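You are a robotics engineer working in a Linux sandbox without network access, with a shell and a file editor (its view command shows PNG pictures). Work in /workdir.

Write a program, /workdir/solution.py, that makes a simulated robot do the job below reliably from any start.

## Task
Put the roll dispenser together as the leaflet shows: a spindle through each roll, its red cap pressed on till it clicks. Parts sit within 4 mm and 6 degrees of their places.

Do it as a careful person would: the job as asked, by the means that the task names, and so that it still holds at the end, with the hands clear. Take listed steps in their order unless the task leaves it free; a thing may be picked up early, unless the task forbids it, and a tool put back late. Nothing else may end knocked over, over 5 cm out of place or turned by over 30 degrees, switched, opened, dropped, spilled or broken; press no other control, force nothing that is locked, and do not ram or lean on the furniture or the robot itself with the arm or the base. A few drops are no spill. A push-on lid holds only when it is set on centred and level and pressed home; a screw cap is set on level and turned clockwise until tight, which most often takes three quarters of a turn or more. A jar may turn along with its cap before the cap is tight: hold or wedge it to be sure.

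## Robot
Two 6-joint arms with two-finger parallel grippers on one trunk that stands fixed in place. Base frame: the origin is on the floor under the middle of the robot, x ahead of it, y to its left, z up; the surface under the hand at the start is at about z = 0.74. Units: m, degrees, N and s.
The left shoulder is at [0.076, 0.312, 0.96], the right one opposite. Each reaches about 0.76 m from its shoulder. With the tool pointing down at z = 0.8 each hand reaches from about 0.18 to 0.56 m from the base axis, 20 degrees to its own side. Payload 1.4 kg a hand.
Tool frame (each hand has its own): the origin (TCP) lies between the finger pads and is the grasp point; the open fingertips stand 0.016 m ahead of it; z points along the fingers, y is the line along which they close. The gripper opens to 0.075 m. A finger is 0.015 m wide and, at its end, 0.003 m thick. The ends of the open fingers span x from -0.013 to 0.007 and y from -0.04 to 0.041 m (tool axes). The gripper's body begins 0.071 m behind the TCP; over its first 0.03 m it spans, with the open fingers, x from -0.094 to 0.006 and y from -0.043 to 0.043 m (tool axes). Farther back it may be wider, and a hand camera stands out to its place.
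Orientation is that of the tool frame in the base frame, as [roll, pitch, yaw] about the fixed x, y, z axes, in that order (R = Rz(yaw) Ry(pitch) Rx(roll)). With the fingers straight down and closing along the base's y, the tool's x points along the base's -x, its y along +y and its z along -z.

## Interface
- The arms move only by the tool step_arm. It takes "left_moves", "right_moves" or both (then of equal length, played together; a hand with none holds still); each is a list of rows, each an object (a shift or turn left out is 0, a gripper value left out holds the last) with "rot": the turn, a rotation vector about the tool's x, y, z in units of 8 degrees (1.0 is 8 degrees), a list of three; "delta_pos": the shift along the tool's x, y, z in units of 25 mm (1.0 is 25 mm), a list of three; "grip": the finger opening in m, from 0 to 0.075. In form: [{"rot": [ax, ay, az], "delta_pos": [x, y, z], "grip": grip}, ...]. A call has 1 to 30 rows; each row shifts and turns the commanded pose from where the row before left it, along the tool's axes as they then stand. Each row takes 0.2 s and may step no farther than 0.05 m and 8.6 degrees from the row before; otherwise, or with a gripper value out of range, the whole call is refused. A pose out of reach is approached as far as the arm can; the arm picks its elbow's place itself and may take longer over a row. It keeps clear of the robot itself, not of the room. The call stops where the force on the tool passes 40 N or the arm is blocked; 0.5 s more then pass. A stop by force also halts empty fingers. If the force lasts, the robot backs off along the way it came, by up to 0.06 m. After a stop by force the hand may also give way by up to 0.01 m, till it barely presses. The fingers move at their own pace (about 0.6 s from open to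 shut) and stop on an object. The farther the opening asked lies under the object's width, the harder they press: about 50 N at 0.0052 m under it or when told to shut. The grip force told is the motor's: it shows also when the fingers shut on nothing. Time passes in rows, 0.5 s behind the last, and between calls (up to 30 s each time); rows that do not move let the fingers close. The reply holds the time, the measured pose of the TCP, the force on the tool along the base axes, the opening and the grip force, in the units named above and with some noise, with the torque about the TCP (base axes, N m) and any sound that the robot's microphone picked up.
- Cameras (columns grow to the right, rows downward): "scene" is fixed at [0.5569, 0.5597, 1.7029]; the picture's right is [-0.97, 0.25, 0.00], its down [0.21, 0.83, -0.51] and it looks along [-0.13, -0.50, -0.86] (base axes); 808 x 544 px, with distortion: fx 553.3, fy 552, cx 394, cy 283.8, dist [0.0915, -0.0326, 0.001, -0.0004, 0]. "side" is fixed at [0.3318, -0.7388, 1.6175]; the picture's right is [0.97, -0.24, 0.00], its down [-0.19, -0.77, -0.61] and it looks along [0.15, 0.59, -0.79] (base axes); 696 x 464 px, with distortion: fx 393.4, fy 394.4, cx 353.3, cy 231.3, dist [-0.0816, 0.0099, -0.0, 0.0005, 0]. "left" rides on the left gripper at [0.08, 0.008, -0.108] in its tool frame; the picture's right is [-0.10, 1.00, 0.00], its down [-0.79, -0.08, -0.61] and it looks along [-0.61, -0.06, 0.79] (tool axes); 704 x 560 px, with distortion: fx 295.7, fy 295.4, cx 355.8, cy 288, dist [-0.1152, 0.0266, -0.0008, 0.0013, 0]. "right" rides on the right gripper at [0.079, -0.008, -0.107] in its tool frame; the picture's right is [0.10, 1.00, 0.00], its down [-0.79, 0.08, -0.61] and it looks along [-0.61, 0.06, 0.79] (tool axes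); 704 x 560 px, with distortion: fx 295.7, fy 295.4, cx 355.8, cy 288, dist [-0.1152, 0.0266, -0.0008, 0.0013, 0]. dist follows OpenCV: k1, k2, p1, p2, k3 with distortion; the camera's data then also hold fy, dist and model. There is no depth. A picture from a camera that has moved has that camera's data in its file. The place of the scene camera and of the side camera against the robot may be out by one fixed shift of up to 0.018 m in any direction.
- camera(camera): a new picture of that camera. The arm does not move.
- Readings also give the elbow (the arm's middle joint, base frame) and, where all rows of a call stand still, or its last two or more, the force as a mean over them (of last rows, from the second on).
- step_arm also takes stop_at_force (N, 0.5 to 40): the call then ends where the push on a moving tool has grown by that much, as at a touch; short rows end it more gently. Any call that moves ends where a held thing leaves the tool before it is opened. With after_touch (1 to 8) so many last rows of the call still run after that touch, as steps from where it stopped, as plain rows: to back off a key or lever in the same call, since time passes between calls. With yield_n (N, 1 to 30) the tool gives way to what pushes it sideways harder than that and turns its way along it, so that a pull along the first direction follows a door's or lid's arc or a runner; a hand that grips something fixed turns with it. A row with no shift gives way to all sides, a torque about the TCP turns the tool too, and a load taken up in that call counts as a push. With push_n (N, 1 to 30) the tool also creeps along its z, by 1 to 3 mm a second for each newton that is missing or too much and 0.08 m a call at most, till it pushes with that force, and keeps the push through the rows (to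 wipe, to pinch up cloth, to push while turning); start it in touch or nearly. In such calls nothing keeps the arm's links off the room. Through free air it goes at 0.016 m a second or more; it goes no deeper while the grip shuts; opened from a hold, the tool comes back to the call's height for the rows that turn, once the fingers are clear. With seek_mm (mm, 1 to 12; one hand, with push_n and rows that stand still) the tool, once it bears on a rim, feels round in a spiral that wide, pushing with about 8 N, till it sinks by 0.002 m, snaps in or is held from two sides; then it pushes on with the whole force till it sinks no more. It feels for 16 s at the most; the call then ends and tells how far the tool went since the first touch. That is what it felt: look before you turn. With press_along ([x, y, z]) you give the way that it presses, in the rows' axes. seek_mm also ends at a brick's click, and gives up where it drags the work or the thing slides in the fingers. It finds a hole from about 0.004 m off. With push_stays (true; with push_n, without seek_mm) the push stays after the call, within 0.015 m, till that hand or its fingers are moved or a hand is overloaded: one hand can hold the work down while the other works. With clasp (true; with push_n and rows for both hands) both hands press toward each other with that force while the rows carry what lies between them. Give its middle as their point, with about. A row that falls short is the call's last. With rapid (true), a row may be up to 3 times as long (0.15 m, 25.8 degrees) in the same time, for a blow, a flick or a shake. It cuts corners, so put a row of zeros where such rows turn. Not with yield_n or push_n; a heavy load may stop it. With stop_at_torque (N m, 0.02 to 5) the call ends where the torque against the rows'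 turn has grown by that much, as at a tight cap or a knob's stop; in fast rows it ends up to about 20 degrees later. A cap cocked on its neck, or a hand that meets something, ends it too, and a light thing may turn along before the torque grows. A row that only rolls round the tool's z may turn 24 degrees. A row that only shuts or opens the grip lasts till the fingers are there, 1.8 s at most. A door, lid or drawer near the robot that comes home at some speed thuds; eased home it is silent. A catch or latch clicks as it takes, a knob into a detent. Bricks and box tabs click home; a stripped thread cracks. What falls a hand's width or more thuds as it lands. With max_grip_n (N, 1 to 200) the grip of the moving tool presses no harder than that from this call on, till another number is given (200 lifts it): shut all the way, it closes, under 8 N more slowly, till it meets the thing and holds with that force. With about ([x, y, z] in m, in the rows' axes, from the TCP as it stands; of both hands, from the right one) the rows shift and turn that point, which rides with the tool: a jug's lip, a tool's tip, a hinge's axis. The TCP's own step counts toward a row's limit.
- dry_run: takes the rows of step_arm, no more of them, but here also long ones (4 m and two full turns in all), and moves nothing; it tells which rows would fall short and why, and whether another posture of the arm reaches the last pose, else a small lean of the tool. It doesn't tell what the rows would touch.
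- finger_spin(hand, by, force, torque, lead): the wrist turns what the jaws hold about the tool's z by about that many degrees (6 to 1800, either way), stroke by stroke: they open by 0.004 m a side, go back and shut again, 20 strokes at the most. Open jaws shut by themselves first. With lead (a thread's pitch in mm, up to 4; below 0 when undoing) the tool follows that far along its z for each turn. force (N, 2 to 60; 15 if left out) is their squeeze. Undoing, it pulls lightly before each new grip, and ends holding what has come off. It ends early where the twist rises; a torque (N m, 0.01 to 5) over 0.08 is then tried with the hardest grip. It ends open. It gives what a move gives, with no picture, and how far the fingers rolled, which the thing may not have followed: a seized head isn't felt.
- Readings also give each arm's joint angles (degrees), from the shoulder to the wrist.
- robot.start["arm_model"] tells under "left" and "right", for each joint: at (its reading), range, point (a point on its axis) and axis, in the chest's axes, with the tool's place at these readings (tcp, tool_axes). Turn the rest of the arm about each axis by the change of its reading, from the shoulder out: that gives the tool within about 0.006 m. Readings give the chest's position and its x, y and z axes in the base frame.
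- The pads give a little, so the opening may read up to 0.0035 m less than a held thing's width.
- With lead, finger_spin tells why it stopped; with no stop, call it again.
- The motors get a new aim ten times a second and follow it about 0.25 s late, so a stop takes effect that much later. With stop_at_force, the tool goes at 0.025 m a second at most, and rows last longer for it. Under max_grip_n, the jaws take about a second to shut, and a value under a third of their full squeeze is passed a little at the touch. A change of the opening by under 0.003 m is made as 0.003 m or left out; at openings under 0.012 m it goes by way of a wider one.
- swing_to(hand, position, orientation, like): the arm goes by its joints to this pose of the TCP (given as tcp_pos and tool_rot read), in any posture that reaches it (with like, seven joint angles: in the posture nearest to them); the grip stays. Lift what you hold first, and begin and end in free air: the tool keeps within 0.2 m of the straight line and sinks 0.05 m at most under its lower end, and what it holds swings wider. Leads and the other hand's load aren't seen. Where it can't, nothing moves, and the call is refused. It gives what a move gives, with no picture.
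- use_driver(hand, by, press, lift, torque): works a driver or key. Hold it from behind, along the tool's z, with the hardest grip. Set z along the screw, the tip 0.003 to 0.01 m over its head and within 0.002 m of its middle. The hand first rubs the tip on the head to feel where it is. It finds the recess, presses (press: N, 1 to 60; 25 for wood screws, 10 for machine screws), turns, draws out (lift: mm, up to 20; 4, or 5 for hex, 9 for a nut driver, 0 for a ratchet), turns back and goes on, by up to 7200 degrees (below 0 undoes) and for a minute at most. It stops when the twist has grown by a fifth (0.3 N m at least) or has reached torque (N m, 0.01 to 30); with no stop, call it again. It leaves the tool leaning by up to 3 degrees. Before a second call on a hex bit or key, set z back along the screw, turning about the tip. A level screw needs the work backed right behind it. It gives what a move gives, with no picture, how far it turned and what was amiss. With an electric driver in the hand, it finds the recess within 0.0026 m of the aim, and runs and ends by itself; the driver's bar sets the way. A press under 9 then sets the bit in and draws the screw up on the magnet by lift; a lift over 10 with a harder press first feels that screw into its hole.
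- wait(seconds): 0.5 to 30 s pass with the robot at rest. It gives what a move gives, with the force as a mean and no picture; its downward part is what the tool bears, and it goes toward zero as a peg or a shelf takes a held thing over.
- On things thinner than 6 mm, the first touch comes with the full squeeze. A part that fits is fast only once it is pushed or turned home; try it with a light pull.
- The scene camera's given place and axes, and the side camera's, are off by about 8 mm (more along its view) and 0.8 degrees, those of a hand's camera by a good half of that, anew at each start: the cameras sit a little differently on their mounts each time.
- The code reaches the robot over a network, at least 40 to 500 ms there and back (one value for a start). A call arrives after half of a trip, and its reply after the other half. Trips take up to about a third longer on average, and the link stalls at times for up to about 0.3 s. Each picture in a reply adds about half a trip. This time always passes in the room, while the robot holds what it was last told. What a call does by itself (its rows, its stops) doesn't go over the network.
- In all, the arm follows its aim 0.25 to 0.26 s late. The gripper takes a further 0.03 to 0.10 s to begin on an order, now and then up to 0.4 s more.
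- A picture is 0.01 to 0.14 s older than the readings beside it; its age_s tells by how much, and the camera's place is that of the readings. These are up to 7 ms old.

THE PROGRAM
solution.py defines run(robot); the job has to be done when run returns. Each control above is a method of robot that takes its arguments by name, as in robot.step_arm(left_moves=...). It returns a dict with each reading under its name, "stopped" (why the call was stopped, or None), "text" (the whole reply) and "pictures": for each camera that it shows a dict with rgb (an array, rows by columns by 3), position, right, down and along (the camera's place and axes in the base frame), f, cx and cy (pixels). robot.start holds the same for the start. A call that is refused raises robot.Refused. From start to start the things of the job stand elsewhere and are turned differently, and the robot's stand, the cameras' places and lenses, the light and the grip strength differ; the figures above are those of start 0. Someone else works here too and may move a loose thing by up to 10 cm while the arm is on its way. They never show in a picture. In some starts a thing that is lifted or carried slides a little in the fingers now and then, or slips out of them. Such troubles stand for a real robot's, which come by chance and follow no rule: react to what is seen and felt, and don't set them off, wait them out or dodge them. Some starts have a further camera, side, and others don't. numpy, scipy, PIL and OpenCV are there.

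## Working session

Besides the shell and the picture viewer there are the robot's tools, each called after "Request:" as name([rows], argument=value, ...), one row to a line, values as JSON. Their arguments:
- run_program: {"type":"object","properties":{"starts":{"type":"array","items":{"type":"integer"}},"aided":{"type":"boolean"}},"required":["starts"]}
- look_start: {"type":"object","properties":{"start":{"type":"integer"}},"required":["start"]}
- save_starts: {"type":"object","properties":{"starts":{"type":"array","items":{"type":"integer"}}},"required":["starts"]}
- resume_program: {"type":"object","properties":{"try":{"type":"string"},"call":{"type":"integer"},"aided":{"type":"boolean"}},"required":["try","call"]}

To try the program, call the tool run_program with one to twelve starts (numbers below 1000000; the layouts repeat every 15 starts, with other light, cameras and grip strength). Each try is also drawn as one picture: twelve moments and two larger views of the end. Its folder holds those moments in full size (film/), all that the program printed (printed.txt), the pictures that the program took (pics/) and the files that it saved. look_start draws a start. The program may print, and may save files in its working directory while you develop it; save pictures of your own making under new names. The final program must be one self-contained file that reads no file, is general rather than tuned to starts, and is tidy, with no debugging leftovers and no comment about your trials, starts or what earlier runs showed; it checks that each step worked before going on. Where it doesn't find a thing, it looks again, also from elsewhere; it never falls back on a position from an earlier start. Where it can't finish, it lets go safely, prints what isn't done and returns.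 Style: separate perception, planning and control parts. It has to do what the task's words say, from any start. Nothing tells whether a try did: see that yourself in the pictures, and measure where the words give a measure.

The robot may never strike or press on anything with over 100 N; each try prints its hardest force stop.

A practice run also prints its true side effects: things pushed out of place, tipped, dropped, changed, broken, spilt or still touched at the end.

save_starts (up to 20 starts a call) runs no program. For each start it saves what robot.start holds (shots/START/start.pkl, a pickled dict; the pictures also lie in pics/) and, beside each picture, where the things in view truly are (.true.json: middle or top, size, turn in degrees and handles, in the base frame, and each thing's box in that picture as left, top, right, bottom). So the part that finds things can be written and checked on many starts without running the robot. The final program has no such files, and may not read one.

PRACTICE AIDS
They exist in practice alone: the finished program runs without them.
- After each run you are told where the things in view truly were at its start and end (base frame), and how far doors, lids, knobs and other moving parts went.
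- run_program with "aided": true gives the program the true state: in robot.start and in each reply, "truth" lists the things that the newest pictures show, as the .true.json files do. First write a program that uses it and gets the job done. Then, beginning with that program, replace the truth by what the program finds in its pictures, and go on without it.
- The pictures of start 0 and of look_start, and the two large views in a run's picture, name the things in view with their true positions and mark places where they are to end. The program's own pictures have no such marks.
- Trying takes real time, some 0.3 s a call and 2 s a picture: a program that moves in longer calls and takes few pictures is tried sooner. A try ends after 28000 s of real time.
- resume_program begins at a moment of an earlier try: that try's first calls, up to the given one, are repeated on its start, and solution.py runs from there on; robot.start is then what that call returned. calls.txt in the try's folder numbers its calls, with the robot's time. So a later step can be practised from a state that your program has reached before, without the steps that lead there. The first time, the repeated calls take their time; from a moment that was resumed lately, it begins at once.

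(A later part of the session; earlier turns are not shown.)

```bash
cd /workdir; cat src/j_hands.py
```

```text
# ======================================================================================
# Control: looking, taking and laying down
# ======================================================================================
PARKING = {hand: pose((0.27, 0.42 * SIDE[hand], 0.97), TOOL_DOWN) for hand in HANDS}
SURVEY = [(hand, pose((x, y * SIDE[hand], z), tool_turn(*np.multiply(angles, (SIDE[hand], 1, SIDE[hand])) * DEG)))
          for hand in ('right', 'left')
          for x, y, z, *angles in ((0.36, 0.36, 0.95, 0, 10, 0), (0.40, 0.12, 0.93, -25, 20, 50))]


class Handler:
    """The skills that all steps of the job share."""

    def __init__(self, robot):
        self.robot, self.belief = robot, Belief()
        self.eyes, self.arms = Eyes(self.belief), Arms(robot, self.belief)
        self.fixed_cameras = [name for name in FIXED_CAMERAS if name in robot.start['pictures']]

    # ---- moving ----
    def go(self, hand, tool, opening=None, beside_other=False):
        """Brings a hand to a pose; the other one makes way unless they are to work together."""
        belief, arms, other = self.belief, self.arms, OTHER[hand]
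        if arms.miss(hand, tool) < 0.015 and (opening is None or abs(opening - belief.opening[hand]) < 3 * MM):
            return arms.settle(hand, tool, points=TOOL_POINTS)
        if not beside_other and norm(belief.pose(other)[:2, 3] - tool[:2, 3]) < 0.33:
            self.park(other)
        way = arms.way_to(hand, tool, opening)
        if way is None and not beside_other:
            self.park(other)
            way = arms.way_to(hand, tool, opening)
        if way is None:
            raise Trouble(f'the {hand} hand has no clear way')
        try:
            return arms.travel(hand, way, opening)
        except Crowded:
            if beside_other or arms.miss(other, PARKING[other]) < 0.03:
                raise
            self.park(other)
            return self.go(hand, tool, opening, beside_other=True)

    def park(self, hand):
        """Takes an empty hand out of the way; where the other arm hems it in, that one goes first."""
        try:
            self.retire(hand)
        except Crowded:
            self.retire(OTHER[hand])
            self.retire(hand)

    def retire(self, hand):
        if self.arms.miss(hand, PARKING[hand]) > 0.03 and not self.belief.load(hand):
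            way = self.arms.way_to(hand, PARKING[hand])
            self.arms.travel(hand, way or [self.arms.joints_for(hand, PARKING[hand])], speed=0.19 if way else 0.08)

    def back_off(self, hand, distance=HOVER):
        """Draws the fingers back as far as the joints allow, or else upward."""
        tool = self.belief.pose(hand)
        ways = [[backed(tool, along), shifted(backed(tool, along), EZ * up)]
                for along, up in ((distance, 0), (0.03, distance - 0.03), (0.0, distance), (0.03, 0))]
        rooms = [min(self.belief.joints_for(hand, way)[1].min(), 0) for way in ways]
        self.arms.line(hand, *ways[np.argmax(rooms)], ease=True)

    # ---- looking ----
    def look(self, camera, wanted=()):
        picture = self.robot.camera(camera=camera)['pictures'][camera]
        return self.eyes.see(camera, picture, self.arms.reading(camera) if camera in HANDS else None, wanted)

    def look_from_afar(self):
        for hand in HANDS:
            self.park(hand)
        return set().union(*map(self.look, self.fixed_cameras))

    def free_hands(self):
        return [hand for hand in HANDS if not self.belief.load(hand)]

    def look_at(self, targets, rays, wanted=(), distances=(0.2, 0.26, 0.32)):
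        """Looks at some points with a free hand's camera, along one of the rays."""
        view = plan_view(self.belief, self.free_hands(), np.array(targets), rays, distances)
        if view is None:
            return set()
        self.go(*view, OPEN)
        return self.look(view[0], wanted)

    def look_over(self, point, wanted=(), tilts=(15, 35), distances=(0.26, 0.32)):
        """Looks down on the table round a point."""
        targets = np.r_[point[:2], TABLE] + np.vstack([np.zeros(3), lattice((-0.1, 0.1), (-0.1, 0.1), [0])])
        return self.look_at(targets, downward(np.arange(8) * np.pi / 4, tilts), wanted, distances)

    def survey(self, wanted=None):
        """Looks over the table with each free hand, which also shows how its joints' readings are off."""
        for hand, tool in SURVEY:
            if hand in self.free_hands() and not (wanted and self.belief.knows(wanted)):
                if self.belief.joints_for(hand, tool)[1] > 0 and Space(self.belief, hand).hand_gaps(tool, OPEN) > 0.02:
                    self.go(hand, tool, OPEN)
                    self.look(hand)

    def find(self, name):
        """Looks for a thing that isn't where it was believed to be, from one place after another."""
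        belief = self.belief
        if (self.look_for_fallen if name in belief.fallen else self.look_for_moved)(name):
            return
        belief.forget(name)
        self.look_from_afar()
        self.survey(name)
        if not belief.knows(name):
            belief.let_fall(name)
            raise Trouble(f'the {name} is nowhere to be seen')

    def look_for_moved(self, name):
        """Returns whether it saw the thing; a part on the frame counts as there till its place shows empty."""
        belief = self.belief
        if any(name in self.look(camera, [name]) for camera in self.fixed_cameras):
            return True
        place = belief.pose(name)[:3, 3] if belief.knows(name) else belief.lost_at.get(name)
        return place is not None and name in self.look_over(place, [name]) or belief.parent.get(name) == 'frame'

    def look_for_fallen(self, name):
        """The same for a part that may lie anyhow: the far cameras only tell where to take a near look."""
        belief = self.belief
        belief.forget(name)
        self.look_from_afar()
        belief.forget(name)
        seen_at, fell_at = belief.lost_at[name], belief.fallen[name]
        for place, tilts in ((seen_at, (0, 15)), (fell_at, (25,)), (seen_at, (35, 50))):
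            belief.lost_at[name] = place
            if name in self.look_over(place, [name], tilts, (0.33, 0.38)):
                return True
        return False

    def need(self, *names):
        for name in names:
            if not self.belief.knows(name):
                self.find(name)

    def tell_mouth(self, name):
        """Looks at a loose cap's ends till it is plain which one is open."""
        belief = self.belief
        for tilts in ((50, 60), (35, 45), (55, 65)):
            if name not in lying_about(belief, CAPS) or belief.mouth_votes[name] >= 0.6:
                return
            cap = belief.pose(name)
            azimuths = heading(cap) + np.array([-20, 0, 20, 160, 180, 200]) * DEG
            self.look_at([cap[:3, 3]], downward(azimuths, tilts), [name])
        belief.mouth_votes[name] = max(belief.mouth_votes[name], 0.6 * belief.knows(name))

    # ---- taking ----
    def approach(self, name, plan):
        """Hovers over a thing till the plan, given the last one, agrees with what the hand's camera shows."""
        belief, choice, looked, checked = self.belief, None, None, False
        for _ in range(7):
            self.tell_mouth(name)
            self.need(name, 'frame')
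            choice = plan(choice)
            if choice is None:
                return None
            tool = pick_station(belief, name).places[choice.picks[0], 0] @ choice.grasp
            if looked == choice.hand and self.arms.miss(choice.hand, backed(tool, HOVER)) < 0.012:
                return choice.hand, tool
            self.go(choice.hand, backed(tool, HOVER), pick_station(belief, name).opening)
            looked = choice.hand
            if name not in self.look(choice.hand, [name]) and not checked:
                self.find(name)
                checked = True
        raise Trouble(f'the {name} does not stay where it is seen')

    def take(self, name, hands, grasps, targets, choose=choose_grasp):
        """Grips a thing in a way that suits the stations that it goes to; returns the hand, or None if none does."""
        belief = self.belief

        def plan(last):
            stations = [pick_station(belief, name), *targets()]
            kept = last and keep_grasp(belief, last.hand, last.grasp, stations)
            return kept or choose(belief, hands, grasps, stations)
        ready = self.approach(name, plan)
        if ready is None:
            return None
        hand, tool = ready
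        self.close_in(hand, tool, name)
        return hand

    def close_in(self, hand, tool, name):
        """Goes down onto a thing and shuts the fingers on it."""
        arms, hold, opening = self.arms, HOLDS[name], self.belief.opening[hand]
        arms.line(hand, backed(tool, 0.03), speed=0.07)
        arms.settle(hand, backed(tool, 0.03), 3 * MM)
        arms.line(hand, tool, speed=0.06)
        if arms.miss(hand, tool) < 7 * MM:
            arms.settle(hand, tool)
            if -4 * MM < arms.grip(hand, 0.0, hold.force) - hold.width < 3 * MM:
                return
        arms.grip(hand, opening)
        self.back_off(hand)
        raise Trouble(f'the {hand} hand did not get hold of the {name}')

    def lift(self, hand, name, height=0.06):
        self.belief.grasped(name, hand)
        tool = self.belief.pose(hand)
        if self.belief.joints_for(hand, shifted(tool, EZ * height))[1] > 0:
            self.arms.line(hand, shifted(tool, EZ * 0.02), shifted(tool, EZ * height), speed=0.07)
        else:
            self.arms.line(hand, shifted(backed(tool, 0.01), EZ * 0.01), backed(tool, height), speed=0.07)

    def fetch(self, name, targets):
        """Takes a thing up for fitting; one that lies awkwardly is first laid down elsewhere."""
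        for _ in range(3):
            hand = self.take(name, *FITTING[name], targets)
            if hand:
                self.lift(hand, name)
                return hand
            self.shift(name, [self.belief.pose('frame')], targets())
        raise Trouble(f'no grasp fits the {name}')

    def shift(self, name, sites, targets=()):
        """Lays a thing on its side at a free spot that is clear of the frame's work at the sites."""
        on_end = stands_on_end(self.belief, name)

        def station():
            return tipping_station(self.belief, name) if on_end else spot_station(self.belief, name, sites, targets)
        spots = station()
        hand = self.take(name, HANDS, TIPPING if on_end else SHIFTING[name], lambda: [spots], any_grasp)
        if hand:
            self.lift(hand, name)
            self.lay_down(hand, station())
        else:
            self.hook(name)

    def hook(self, name):
        """Draws a thing that no grasp reaches nearer with the shut fingers."""
        for step in range(3):
            plan = plan_hook(self.belief, name)
            if plan is None:
                raise Trouble(f'the {name} is out of reach')
            hand, first, last = plan
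            if step and self.arms.miss(hand, backed(first, HOVER)) < 0.012:
                break
            self.go(hand, backed(first, HOVER), OPEN)
            self.look(hand, [name])
        self.go(hand, backed(first, HOVER), OPEN)
        self.arms.grip(hand, 0.0)
        self.arms.line(hand, backed(first, 0.03), first, speed=0.05)
        self.arms.settle(hand, first)
        self.arms.line(hand, last, speed=0.04)
        self.arms.line(hand, shifted(last, (first - last)[:3, 3] * 0.1))
        self.back_off(hand)
        self.belief.forget(name)
        self.find(name)

    # ---- laying down ----
    def route(self, hand, station):
        """The station's row of poses that suits the way in which the hand holds its load."""
        name = self.belief.load(hand)
        choice = keep_grasp(self.belief, hand, upright_grasp(self.belief.local[name]), [station])
        if choice is None:
            raise Trouble(f'the {name} cannot be brought there as it is held')
        return station.places[choice.picks[0]]

    def tool_for(self, hand, place):
        """The tool's pose that brings its load to a place."""
        return place @ upright_grasp(self.belief.local[self.belief.load(hand)])

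    def lay_down(self, hand, spots):
        belief, name = self.belief, self.belief.load(hand)
        spot, above = self.route(hand, spots)
        self.go(hand, self.tool_for(hand, above))
        self.look(hand)
        self.arms.line(hand, self.tool_for(hand, shifted(spot, EZ * 0.012)))
        self.arms.line(hand, self.tool_for(hand, shifted(spot, EZ * -0.002)), speed=0.04)
        belief.laid_down(name)
        self.let_go(hand, spots.opening)
        self.look(hand, [name])

    def let_go(self, hand, opening):
        self.arms.grip(hand, opening)
        self.back_off(hand)
```

```bash
cd /workdir; cat src/k_job.py
```

```text
# ======================================================================================
# The job
# ======================================================================================
MOST_STEPS, MOST_FAILURES = 70, 6
# How far a part may lie off its place: at first, and in the end. The part of the frame's weight that a hand bears.
WELL_PLACED, JUST_PLACED, FRAME_SHARE = 2.5 * MM, 3.2 * MM, 7.5
PRESSES, HARD_PRESSES = (4, 8, 12, 16, 19, 22, 25, 28), (32, 36, 40)
SPINDLE_ENDS = ((-SPINDLE_HALF, 0, 0), (KNOB_FACE, 0, 0))
BAR_HOLES = ((-0.09, 0, 0), (0.09, 0, 0))
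# The bar is a little higher than it is wide, which the jaws' opening shows.
BAR_ON_ITS_SIDE = 0.0204
Step = namedtuple('Step', 'title work')


class Job(Handler):
    """Does the leaflet's steps in their order, always the first one that isn't done."""

    def __init__(self, robot):
        super().__init__(robot)
        self.site, self.adjusted = None, dict.fromkeys(ROLLS + SPINDLES, 0)

    def open_steps(self):
        belief = self.belief
        lost = [name for name in ('frame', *belief.fallen) if not belief.knows(name)]
        steps = [Step(f'finding the {name}', functools.partial(self.find, name)) for name in lost]
        if not self.frame_is_placed():
            steps.append(Step('setting up the frame', self.place_frame))
        for cradle, name in enumerate(ROLLS):
            if not belief.seated([name], cradle):
                steps.append(Step(f'laying in the {name}', functools.partial(self.seat_roll, cradle)))
            steps += self.adjustments(cradle, WELL_PLACED, most_tries=3)
        for names, work in ((SPINDLES, self.fit_spindle), (CAPS, self.fit_cap)):
            steps += [Step(f'fitting {name}', work) for name in names[3 - len(self.open_cradles(names)):]]
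        if belief.parent.get('bar') != 'frame':
            steps.append(Step('fitting the guide bar', self.fit_bar))
        return steps + [step for cradle in range(3) for step in self.adjustments(cradle, JUST_PLACED)]

    def off_place(self, cradle, limit):
        """The roll or the spindle of a cradle, where it lies farther than this from its place along the axis."""
        belief = self.belief
        roll, spindle = belief.seated([ROLLS[cradle]], cradle), belief.seated(SPINDLES, cradle)
        return ([roll] * bool(roll and abs(belief.local[roll][0, 3]) > limit)
                + [spindle] * bool(spindle and belief.local[spindle][0, 3] > SPINDLE_HOME + max(limit, 3 * MM)))

    def adjustments(self, cradle, limit, most_tries=np.inf):
        return [Step(f'bringing the {name} to its place', functools.partial(self.adjust, name, cradle))
                for name in self.off_place(cradle, limit) if self.adjusted[name] < most_tries]

    def open_cradles(self, names):
        return [cradle for cradle in range(3) if not self.belief.seated(names, cradle)]

    def unfitted(self, names):
        """Those of the things that aren't in the frame yet; it looks for one if it knows of none."""
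        names = [name for name in names if self.belief.parent.get(name) != 'frame']
        if not names:
            raise Trouble('a part sits in the wrong place on the frame')
        if not any(map(self.belief.knows, names)):
            self.find(names[0])
        return [name for name in names if self.belief.knows(name)]

    def run(self):
        failures, checked = Counter(), False
        self.attempt(self.begin)
        for _ in range(MOST_STEPS):
            steps = self.open_steps()
            step = steps[0] if steps else Step('the last look', self.inspect)
            if checked and not steps or failures[step.title] >= MOST_FAILURES:
                break
            worked = self.attempt(step.work)
            if not worked:
                failures[step.title] += 1
                self.clear_hands()
                self.attempt(self.take_stock)
            checked = worked and not steps
        self.clear_hands()
        left = dict.fromkeys(step.title for step in self.open_steps())
        print('Not done: ' + ', '.join(left) if left else 'The dispenser is put together.')

    @staticmethod
    def attempt(work, *arguments):
        """Returns whether the work went through; no fault may end the program with the hands in the work."""
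        try:
            work(*arguments)
            return True
        except Exception as trouble:
            print(f'Setback: {trouble}')
            return False

    def begin(self):
        for camera in (*self.fixed_cameras, *HANDS):
            picture = self.robot.start['pictures'][camera]
            self.eyes.see(camera, picture, self.arms.reading(camera) if camera in HANDS else None)
        self.look_from_afar()
        self.survey()
        self.look_from_afar()
        self.need('frame', 'rest', *ROLLS, 'bar', *CAPS)

    def inspect(self):
        self.look_over(self.belief.pose('frame')[:3, 3])
        self.look_from_afar()

    def take_stock(self):
        """After a setback; whatever has fallen then needs a near look."""
        for camera in self.fixed_cameras:
            self.look(camera)
        for name in self.belief.fallen:
            self.belief.forget(name)

    def clear_hands(self):
        """Lays down what the hands hold and takes them out of the way, as far as that works."""
        for action, hand in itertools.product((self.empty_hand, self.park), HANDS):
            self.attempt(action, hand)

    def empty_hand(self, hand):
        belief, name = self.belief, self.belief.load(hand)
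        self.arms.exert({hand: NO_PUSH})
        if name and name != 'frame' and belief.knows('frame'):
            try:
                return self.lay_down(hand, spot_station(belief, name, [belief.pose('frame')]))
            except Trouble:
                name = belief.load(hand)
        if name:
            self.set_down_here(hand, name)
        if name or belief.pose(hand)[2, 3] < TABLE + 0.075:
            self.let_go(hand, float(np.clip(belief.opening[hand] + 0.012, END_RELEASE, OPEN)))
        return None

    def set_down_here(self, hand, name):
        """Lowers the load till it touches what is under it."""
        belief, start = self.belief, self.belief.pose(hand)
        drop = belief.pose(name)[2, 3] - stance(name)[2, 3]
        belief.let_fall(name)
        for depth in np.arange(0.01, drop + 0.01, 0.01):
            self.arms.line(hand, shifted(start, EZ * -min(depth, drop)), speed=0.05)
            if self.arms.miss(hand, shifted(start, EZ * -min(depth, drop))) > 5 * MM:
                break

    def in_frame(self, name):
        return self.belief.relative(name, 'frame')[0]

    def fix_to_frame(self, name, place):
        self.belief.put(name, 'frame', place, spread((2.5, 1, 1), 0.6))

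    def line_up(self, hand, place, camera, points, sag=0.0):
        """Brings the load, which may sag in the fingers by some degrees, to a place on the frame by sight."""
        belief, checked = self.belief, False
        for _ in range(4):
            self.go(hand, self.tool_at(hand, place), beside_other=camera != hand)
            load = belief.load(hand)
            belief.loosen(load, sag ** 2 * grip_play(belief.local[load], (1, 0.1, 0.5), (0.1, 1, 0.25)))
            if not self.look(camera, ['frame']) & {'frame', *belief.children('frame')} and not checked:
                self.find('frame')
                checked = True
            self.need('frame')
            if self.load_miss(hand, place, points) < 0.008:
                return self.settle_load(hand, place, 1.5 * MM, points)
        raise Trouble(f'the {belief.load(hand)} does not line up with the frame')

    def tool_at(self, hand, place):
        return self.tool_for(hand, self.belief.pose('frame') @ place)

    def load_miss(self, hand, place, points=((0, 0, 0),)):
        """How far the worst of these points of the load is from where the place on the frame would have it."""
        return norm(apply(self.in_frame(self.belief.load(hand)), points) - apply(place, points), axis=1).max()

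    def settle_load(self, hand, place, tolerance, points=((0, 0, 0),)):
        held = apply(self.belief.local[self.belief.load(hand)], points)
        self.arms.settle(hand, self.tool_at(hand, place), tolerance, held)

    def feel_for(self, hand, across, is_in):
        """Rubs a load that bears on a rim round in ever wider circles, till it is in."""
        for radius in (2.5 * MM, 4.5 * MM):
            if not is_in():
                tool, angles = self.belief.pose(hand), np.arange(13) * np.pi / 6
                circle = np.c_[np.cos(angles), np.sin(angles)] @ self.belief.pose('frame')[:3, across].T * radius
                self.arms.line(hand, *(shifted(tool, shift) for shift in circle), tool, speed=0.025)

    def route_on_frame(self, hand, station):
        return inverse(self.belief.pose('frame')) @ self.route(hand, station)

    # ---- the frame ----
    def frame_is_placed(self):
        if self.site is None or not self.belief.knows('frame'):
            return False
        twist = twist_between(self.site, self.belief.pose('frame'))
        return bool(self.belief.children('frame')) or norm(twist[:2]) < 0.03 and abs(twist[5]) < 8 * DEG

    def place_frame(self):
        """Brings the frame nearer to its site, or shifts a thing that is in its way."""
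        belief = self.belief
        if self.site is None:
            self.site = belief.pose('frame') if belief.children('frame') else choose_site(belief)
            return
        slide = plan_slide(belief, self.site)
        if slide.in_the_way:
            self.shift(slide.in_the_way[0], slide.way)
            return
        hand = self.take('frame', *FITTING['frame'], lambda: [slide_station(plan_slide(belief, self.site))])
        slide = plan_slide(belief, self.site)
        grasp = hand and belief.relative(hand, 'frame')[0]
        choice = hand and not slide.in_the_way and keep_grasp(belief, hand, grasp, [slide_station(slide)])
        if not choice:
            self.site = None
            raise Trouble('the frame cannot be slid to its site')
        self.slide_frame(hand, slide_station(slide).places[choice.picks[0], ::-1])

    def slide_frame(self, hand, way):
        """The hand bears most of the weight, while the far edge stays on the table."""
        belief, arms = self.belief, self.arms
        belief.grasped('frame', hand)
        local = belief.local['frame']
        tools = way @ inverse(local)
        arms.exert({hand: Push(EZ * FRAME_SHARE, local[:3, 3] * (0, 0.55, 0))})
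        arms.line(hand, *shifted(tools, EZ * 0.003), speed=0.06)
        arms.settle(hand, shifted(tools[-1], EZ * 0.003), 4 * MM, TOOL_POINTS)
        arms.exert({hand: NO_PUSH})
        arms.line(hand, flat_pose(0, 0, tools[-1, 2, 3] - belief.pose(hand)[2, 3], 0) @ belief.pose(hand), ease=True)
        belief.laid_down('frame')
        self.let_go(hand, HOLDS['frame'].opening)
        self.confirm(hand, 'frame')

    # ---- the rolls ----
    def seat_roll(self, cradle):
        belief, arms, name = self.belief, self.arms, ROLLS[cradle]

        def station():
            return seat_station(belief, name, on_axis(cradle, up=0.002))
        hand = self.fetch(name, lambda: [station()])
        seat, above = self.route_on_frame(hand, station())
        self.line_up(hand, above, hand, ((-0.1, 0, 0), (0.1, 0, 0)))
        for height, speed in ((0.022, 0.06), (0.008, 0.05), (-0.002, 0.04)):
            arms.line(hand, self.tool_at(hand, shifted(seat, EZ * height)), speed=speed)
            if self.load_miss(hand, shifted(seat, EZ * height), ((-0.1, 0, 0), (0.1, 0, 0))) > 9 * MM:
                arms.line(hand, self.tool_at(hand, above))
                raise Trouble(f'the {name} does not go down into its cradle')
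        self.leave(hand, name, cradle)

    def leave(self, hand, name, cradle):
        """Lets go of a roll or a spindle that lies in its cradle."""
        x = self.in_frame(name)[0, 3]
        self.fix_to_frame(name, on_axis(cradle, x if name in ROLLS else max(x, SPINDLE_STOP)))
        self.let_go(hand, ROLL_RELEASE if name in ROLLS else END_RELEASE)
        self.confirm(hand, name)

    def confirm(self, hand, name):
        """Makes sure by a look that a part stayed where it was left."""
        if name not in self.look(hand, [name]):
            self.find(name)

    def adjust(self, name, cradle):
        """Moves a roll or a spindle along its cradle."""
        belief = self.belief
        self.adjusted[name] += 1
        hand = self.take(name, *FITTING[name], lambda: [])
        if hand:
            way = belief.pose('frame')[:3, 0] * ((0.0 if name in ROLLS else SPINDLE_STOP) - belief.local[name][0, 3])
            belief.grasped(name, hand)
            tool = shifted(belief.pose(hand), way + EZ * 0.5 * MM)
            self.arms.line(hand, tool, speed=0.02)
            self.arms.settle(hand, tool, 1 * MM if name in ROLLS else 2 * MM)
            self.leave(hand, name, cradle)
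        if name in self.off_place(cradle, JUST_PLACED):
            raise Trouble(f'the {name} is not at its place yet')

    # ---- the spindles ----
    def choose_part(self, names, station):
        """The part and the cradle that go together most easily; where none do, it makes room."""
        belief = self.belief
        for _ in range(4):
            parts = self.unfitted(names)
            pairs = list(itertools.product(parts, self.open_cradles(names)))
            choices = [choose_grasp(belief, *FITTING[name], [pick_station(belief, name), station(belief, name, cradle)])
                       for name, cradle in pairs]
            if any(choices):
                return min(zip(choices, pairs), key=lambda entry: entry[0].cost if entry[0] else np.inf)[1]
            frame = belief.pose('frame')
            movable = loose_things(belief) + belief.children('rest')
            blocking = [name for name in movable if in_lanes(belief, frame, name)]
            targets = [station(belief, parts[0], cradle) for cradle in self.open_cradles(names)]
            targets = [target for target in targets if choose_grasp(belief, *FITTING[parts[0]], [target])]
            if targets:
                self.shift(parts[0], [frame], targets[:1])
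            elif blocking:
                self.shift(blocking[0], [frame])
        raise Trouble(f'the {names[0].split()[0]}s cannot be brought to the frame')

    def fit_spindle(self):
        belief = self.belief
        name, cradle = self.choose_part(SPINDLES, lane_station)
        self.fetch(name, lambda: [lane_station(belief, name, cradle)])
        for aside in (0, 15, -15, 0):
            lane, through = Lane(*self.route_on_frame('right', lane_station(belief, name, cradle))), False
            self.aim_spindle(lane, aside)
            try:
                through = self.enter(lane) and self.push_home(lane)
            finally:
                if not through and belief.load('right'):
                    self.draw_out(lane)
            if through:
                belief.loosen(ROLLS[cradle], spread((3, 0, 0), 0))
                belief.loosen('frame', lying(2, 0.7))
                return self.leave('right', name, cradle)
        raise Trouble('the spindle does not go through its roll')

    def aim_spindle(self, lane, aside):
        """The left hand's camera finds the tip from the caps' side, then across its last view, till two views agree."""
        belief, name = self.belief, self.belief.load('right')

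        def rays(azimuths, tilts):
            return downward(heading(belief.pose('frame')) + np.array(azimuths) * DEG, tilts)
        if not (self.watch_tip(lane, rays((aside - 10, aside, aside + 10), (48, 55, 62)))
                or self.watch_tip(lane, rays(range(-40, 41, 20), (40, 50, 60, 68)))):
            raise Trouble('the left hand finds no place to watch from')
        self.line_up('right', lane.raised, 'left', SPINDLE_ENDS, sag=4)
        for _ in range(3):
            tip = apply(belief.local[name], SPINDLE_ENDS[0])
            last = unit(apply(belief.pose('right'), tip) - belief.pose('camera left')[:3, 3])
            others = rays(range(-90, 91, 15), (12, 24, 36, 48))
            if self.watch_tip(lane, others[others @ last < np.cos(27 * DEG)]):
                self.line_up('right', lane.raised, 'left', SPINDLE_ENDS)
            if norm(apply(belief.local[name], SPINDLE_ENDS[0]) - tip) < 6 * MM:
                break

    def watch_tip(self, lane, rays):
        """Returns whether the left hand found a view along one of the rays, clear of the right hand's way."""
        belief = self.belief
        points = [*apply(lane.raised, SPINDLE_ENDS), *lattice((0, WALL), CRADLES, [AXIS_HEIGHT])]
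        places = lane.home, lane.before_far_slot, lane.deep, lane.midway, lane.raised
        targets, tools = apply(belief.pose('frame'), points), [self.tool_at('right', place) for place in places]
        postures = belief.joints_for('right', [*tools, backed(tools[0], HOVER), belief.pose('right')])[0]
        view = plan_view(belief, ['left'], targets, rays, (0.22, 0.26, 0.3), postures)
        if view:
            self.go(*view, OPEN, beside_other=True)
        return view is not None

    def slide(self, place, speed=0.025):
        """Moves the spindle; returns whether it got there. Where its tip bumps, the hand lags and nods."""
        try:
            self.arms.line('right', self.tool_at('right', place), speed=speed)
        except Crowded:
            self.park('left')
            self.arms.line('right', self.tool_at('right', place), speed=speed)
        tip, knob = apply(self.in_frame(self.belief.load('right')), SPINDLE_ENDS) - apply(place, SPINDLE_ENDS)
        return knob[0] < 4.5 * MM and abs(tip[1]) < 8 * MM and tip[2] > -8 * MM

    def enter(self, lane):
        """Returns whether the tip went through the near wall and along the roll's core."""
        self.slide(lane.start, 0.05)
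        self.settle_load('right', lane.start, 1.5 * MM, SPINDLE_ENDS)
        return (all(map(self.slide, (lane.in_slot, lane.sunk, lane.at_core, lane.entered)))
                and all(self.slide(place, 0.06) for place in (lane.midway, lane.deep, lane.before_far_slot)))

    def push_home(self, lane):
        """Returns whether the tip found the far slot; where it bumps, it backs off and aims a little aside."""
        for aside, up in ((0, 0), (0, 4), (3.5, 2), (-3.5, 2), (0, 8), (0, -4)):
            before, *steps = (with_tip_moved(place, np.array([0, aside, up]) * MM) for place in lane[3:0:-1])
            self.settle_load('right', before, 2 * MM, SPINDLE_ENDS)
            if all(map(self.slide, steps)):
                self.slide(shifted(lane.home, EX * (SPINDLE_STOP - SPINDLE_HOME - 0.002)))
                return True
            self.arms.line('right', self.tool_at('right', lane.before_far_slot), speed=0.04, ease=True)
            self.look('left')
        return False

    def draw_out(self, lane):
        x = self.in_frame(self.belief.load('right'))[0, 3]
        places = [place for place in lane[:-2] if place[0, 3] > x] + [lane.start, lane.raised]
        self.arms.line('right', *(self.tool_at('right', place) for place in places), speed=0.06, ease=True)

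    # ---- the caps ----
    def fit_cap(self):
        belief = self.belief
        for name in self.unfitted(CAPS):
            self.tell_mouth(name)
        name, cradle = self.choose_part(CAPS, cap_station)
        spindle = belief.seated(SPINDLES, cradle)
        self.fetch(name, lambda: [cap_station(belief, name, cradle)])
        if self.in_frame(name)[0, 3] > CAP_START:
            self.go('left', self.tool_at('left', self.route_on_frame('left', cap_station(belief, name, cradle))[-1]))
        self.hold_knob(spindle)
        clicked = self.press_cap(name, cradle, spindle)
        self.let_go('right', END_RELEASE)
        belief.loosen('frame', lying(6, 2))
        if not clicked:
            belief.mouth_votes[name] = 0.0
            raise Trouble('the cap does not click on')
        self.confirm('left', name)

    def hold_knob(self, spindle):
        """The right hand holds the spindle against the push."""
        belief = self.belief
        ready = self.approach(spindle, lambda _: any_grasp(belief, *FITTING[spindle], [pick_station(belief, spindle)]))
        if ready is None:
            raise Trouble('the right hand cannot reach the knob')
        self.close_in(*ready, spindle)
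        belief.loosen(spindle, spread((1, 0.7, 0.7), 0.3))

    def press_cap(self, name, cradle, spindle):
        """Returns whether the cap clicked on; the left hand has then let go of it."""
        belief, arms = self.belief, self.arms
        home, start, above = self.route_on_frame('left', cap_station(belief, name, cradle))
        self.go('left', self.tool_at('left', above), beside_other=True)
        for aside, up in ((0, 0), (0, 0), (0, 3), (0, -3), (3, 0), (-3, 0)):
            arms.line('left', self.tool_at('left', start), speed=0.05, ease=True)
            self.look('left')
            x = self.in_frame(spindle)[0, 3]
            tip = on_axis(cradle, x - SPINDLE_HALF)[:3, 3] + np.array([0, aside, up]) * MM
            near, on = (pose(tip + EX * way, home[:3, :3]) for way in (-CAP_HALF - 0.006, -0.001))
            arms.line('left', self.tool_at('left', near), speed=0.03)
            self.settle_load('left', near, 0.8 * MM)
            if self.push_on(name, on):
                self.fix_to_frame(name, on_axis(cradle, x + CAP_HOME - SPINDLE_HOME))
                self.let_go('left', END_RELEASE)
                return True
        arms.line('left', self.tool_at('left', start), self.tool_at('left', above), speed=0.05, ease=True)
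        return False

    def push_on(self, name, place):
        """Slides the cap onto the tip and presses ever harder; returns whether it clicked."""
        belief, arms = self.belief, self.arms
        clicks, knob, axis = arms.clicks, belief.pose('right')[:3, 3], belief.pose('frame')[:3, 0]

        def shortfall():
            return place[0, 3] - self.in_frame(name)[0, 3] + (belief.pose('right')[:3, 3] - knob) @ axis

        def pushes(force):
            return {'left': Push(axis * force, belief.local[name][:3, 3]), 'right': Push(-axis * force, np.zeros(3))}
        arms.line('left', self.tool_at('left', place), speed=0.02)
        self.feel_for('left', [1, 2], lambda: shortfall() < 4.5 * MM)
        if shortfall() > 6.5 * MM:
            return False
        hardest = max((force for force in HARD_PRESSES if arms.have_room(pushes(force))), default=HARD_PRESSES[0])
        for force in [force for force in PRESSES if arms.can_keep(pushes(force))] + [hardest]:
            if arms.clicks > clicks or arms.exert(pushes(force), sharply=force == hardest):
                break
        arms.exert(dict.fromkeys(HANDS, NO_PUSH))
        return arms.clicks > clicks

    # ---- the guide bar ----
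    def fit_bar(self):
        belief, arms = self.belief, self.arms
        hand = self.fetch('bar', lambda: [seat_station(belief, 'bar', BAR_SEAT)])
        if belief.opening[hand] > BAR_ON_ITS_SIDE:
            self.lay_down(hand, tipping_station(belief, 'bar'))
            raise Trouble('the guide bar lay on its side')
        seat, above = self.route_on_frame(hand, seat_station(belief, 'bar', BAR_SEAT))
        self.line_up(hand, above, hand, BAR_HOLES)

        def height():
            return apply(self.in_frame('bar'), BAR_HOLES)[:, 2].max() - seat[2, 3]
        for x, y in ((0, 0), (0, 0), (3, 0), (-3, 0), (0, 3), (0, -3)):
            near, over, on = (shifted(seat, np.array([x, y, z]) * MM) for z in (26, 21, 5))
            arms.line(hand, self.tool_at(hand, near), speed=0.05, ease=True)
            self.look(hand)
            arms.line(hand, self.tool_at(hand, over), speed=0.03)
            self.settle_load(hand, over, 0.8 * MM, BAR_HOLES)
            arms.line(hand, self.tool_at(hand, on), speed=0.025)
            self.feel_for(hand, [0, 1], lambda: height() < 10.5 * MM)
            if height() < 10.5 * MM:
                arms.line(hand, shifted(belief.pose(hand), EZ * -(height() + 0.002)), speed=0.025)
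                self.look(hand)
                if height() < 7 * MM:
                    self.fix_to_frame('bar', BAR_SEAT)
                    self.let_go(hand, BAR_RELEASE)
                    return self.confirm(hand, 'bar')
        arms.line(hand, self.tool_at(hand, above), ease=True)
        raise Trouble('the guide bar does not go onto its pegs')
```

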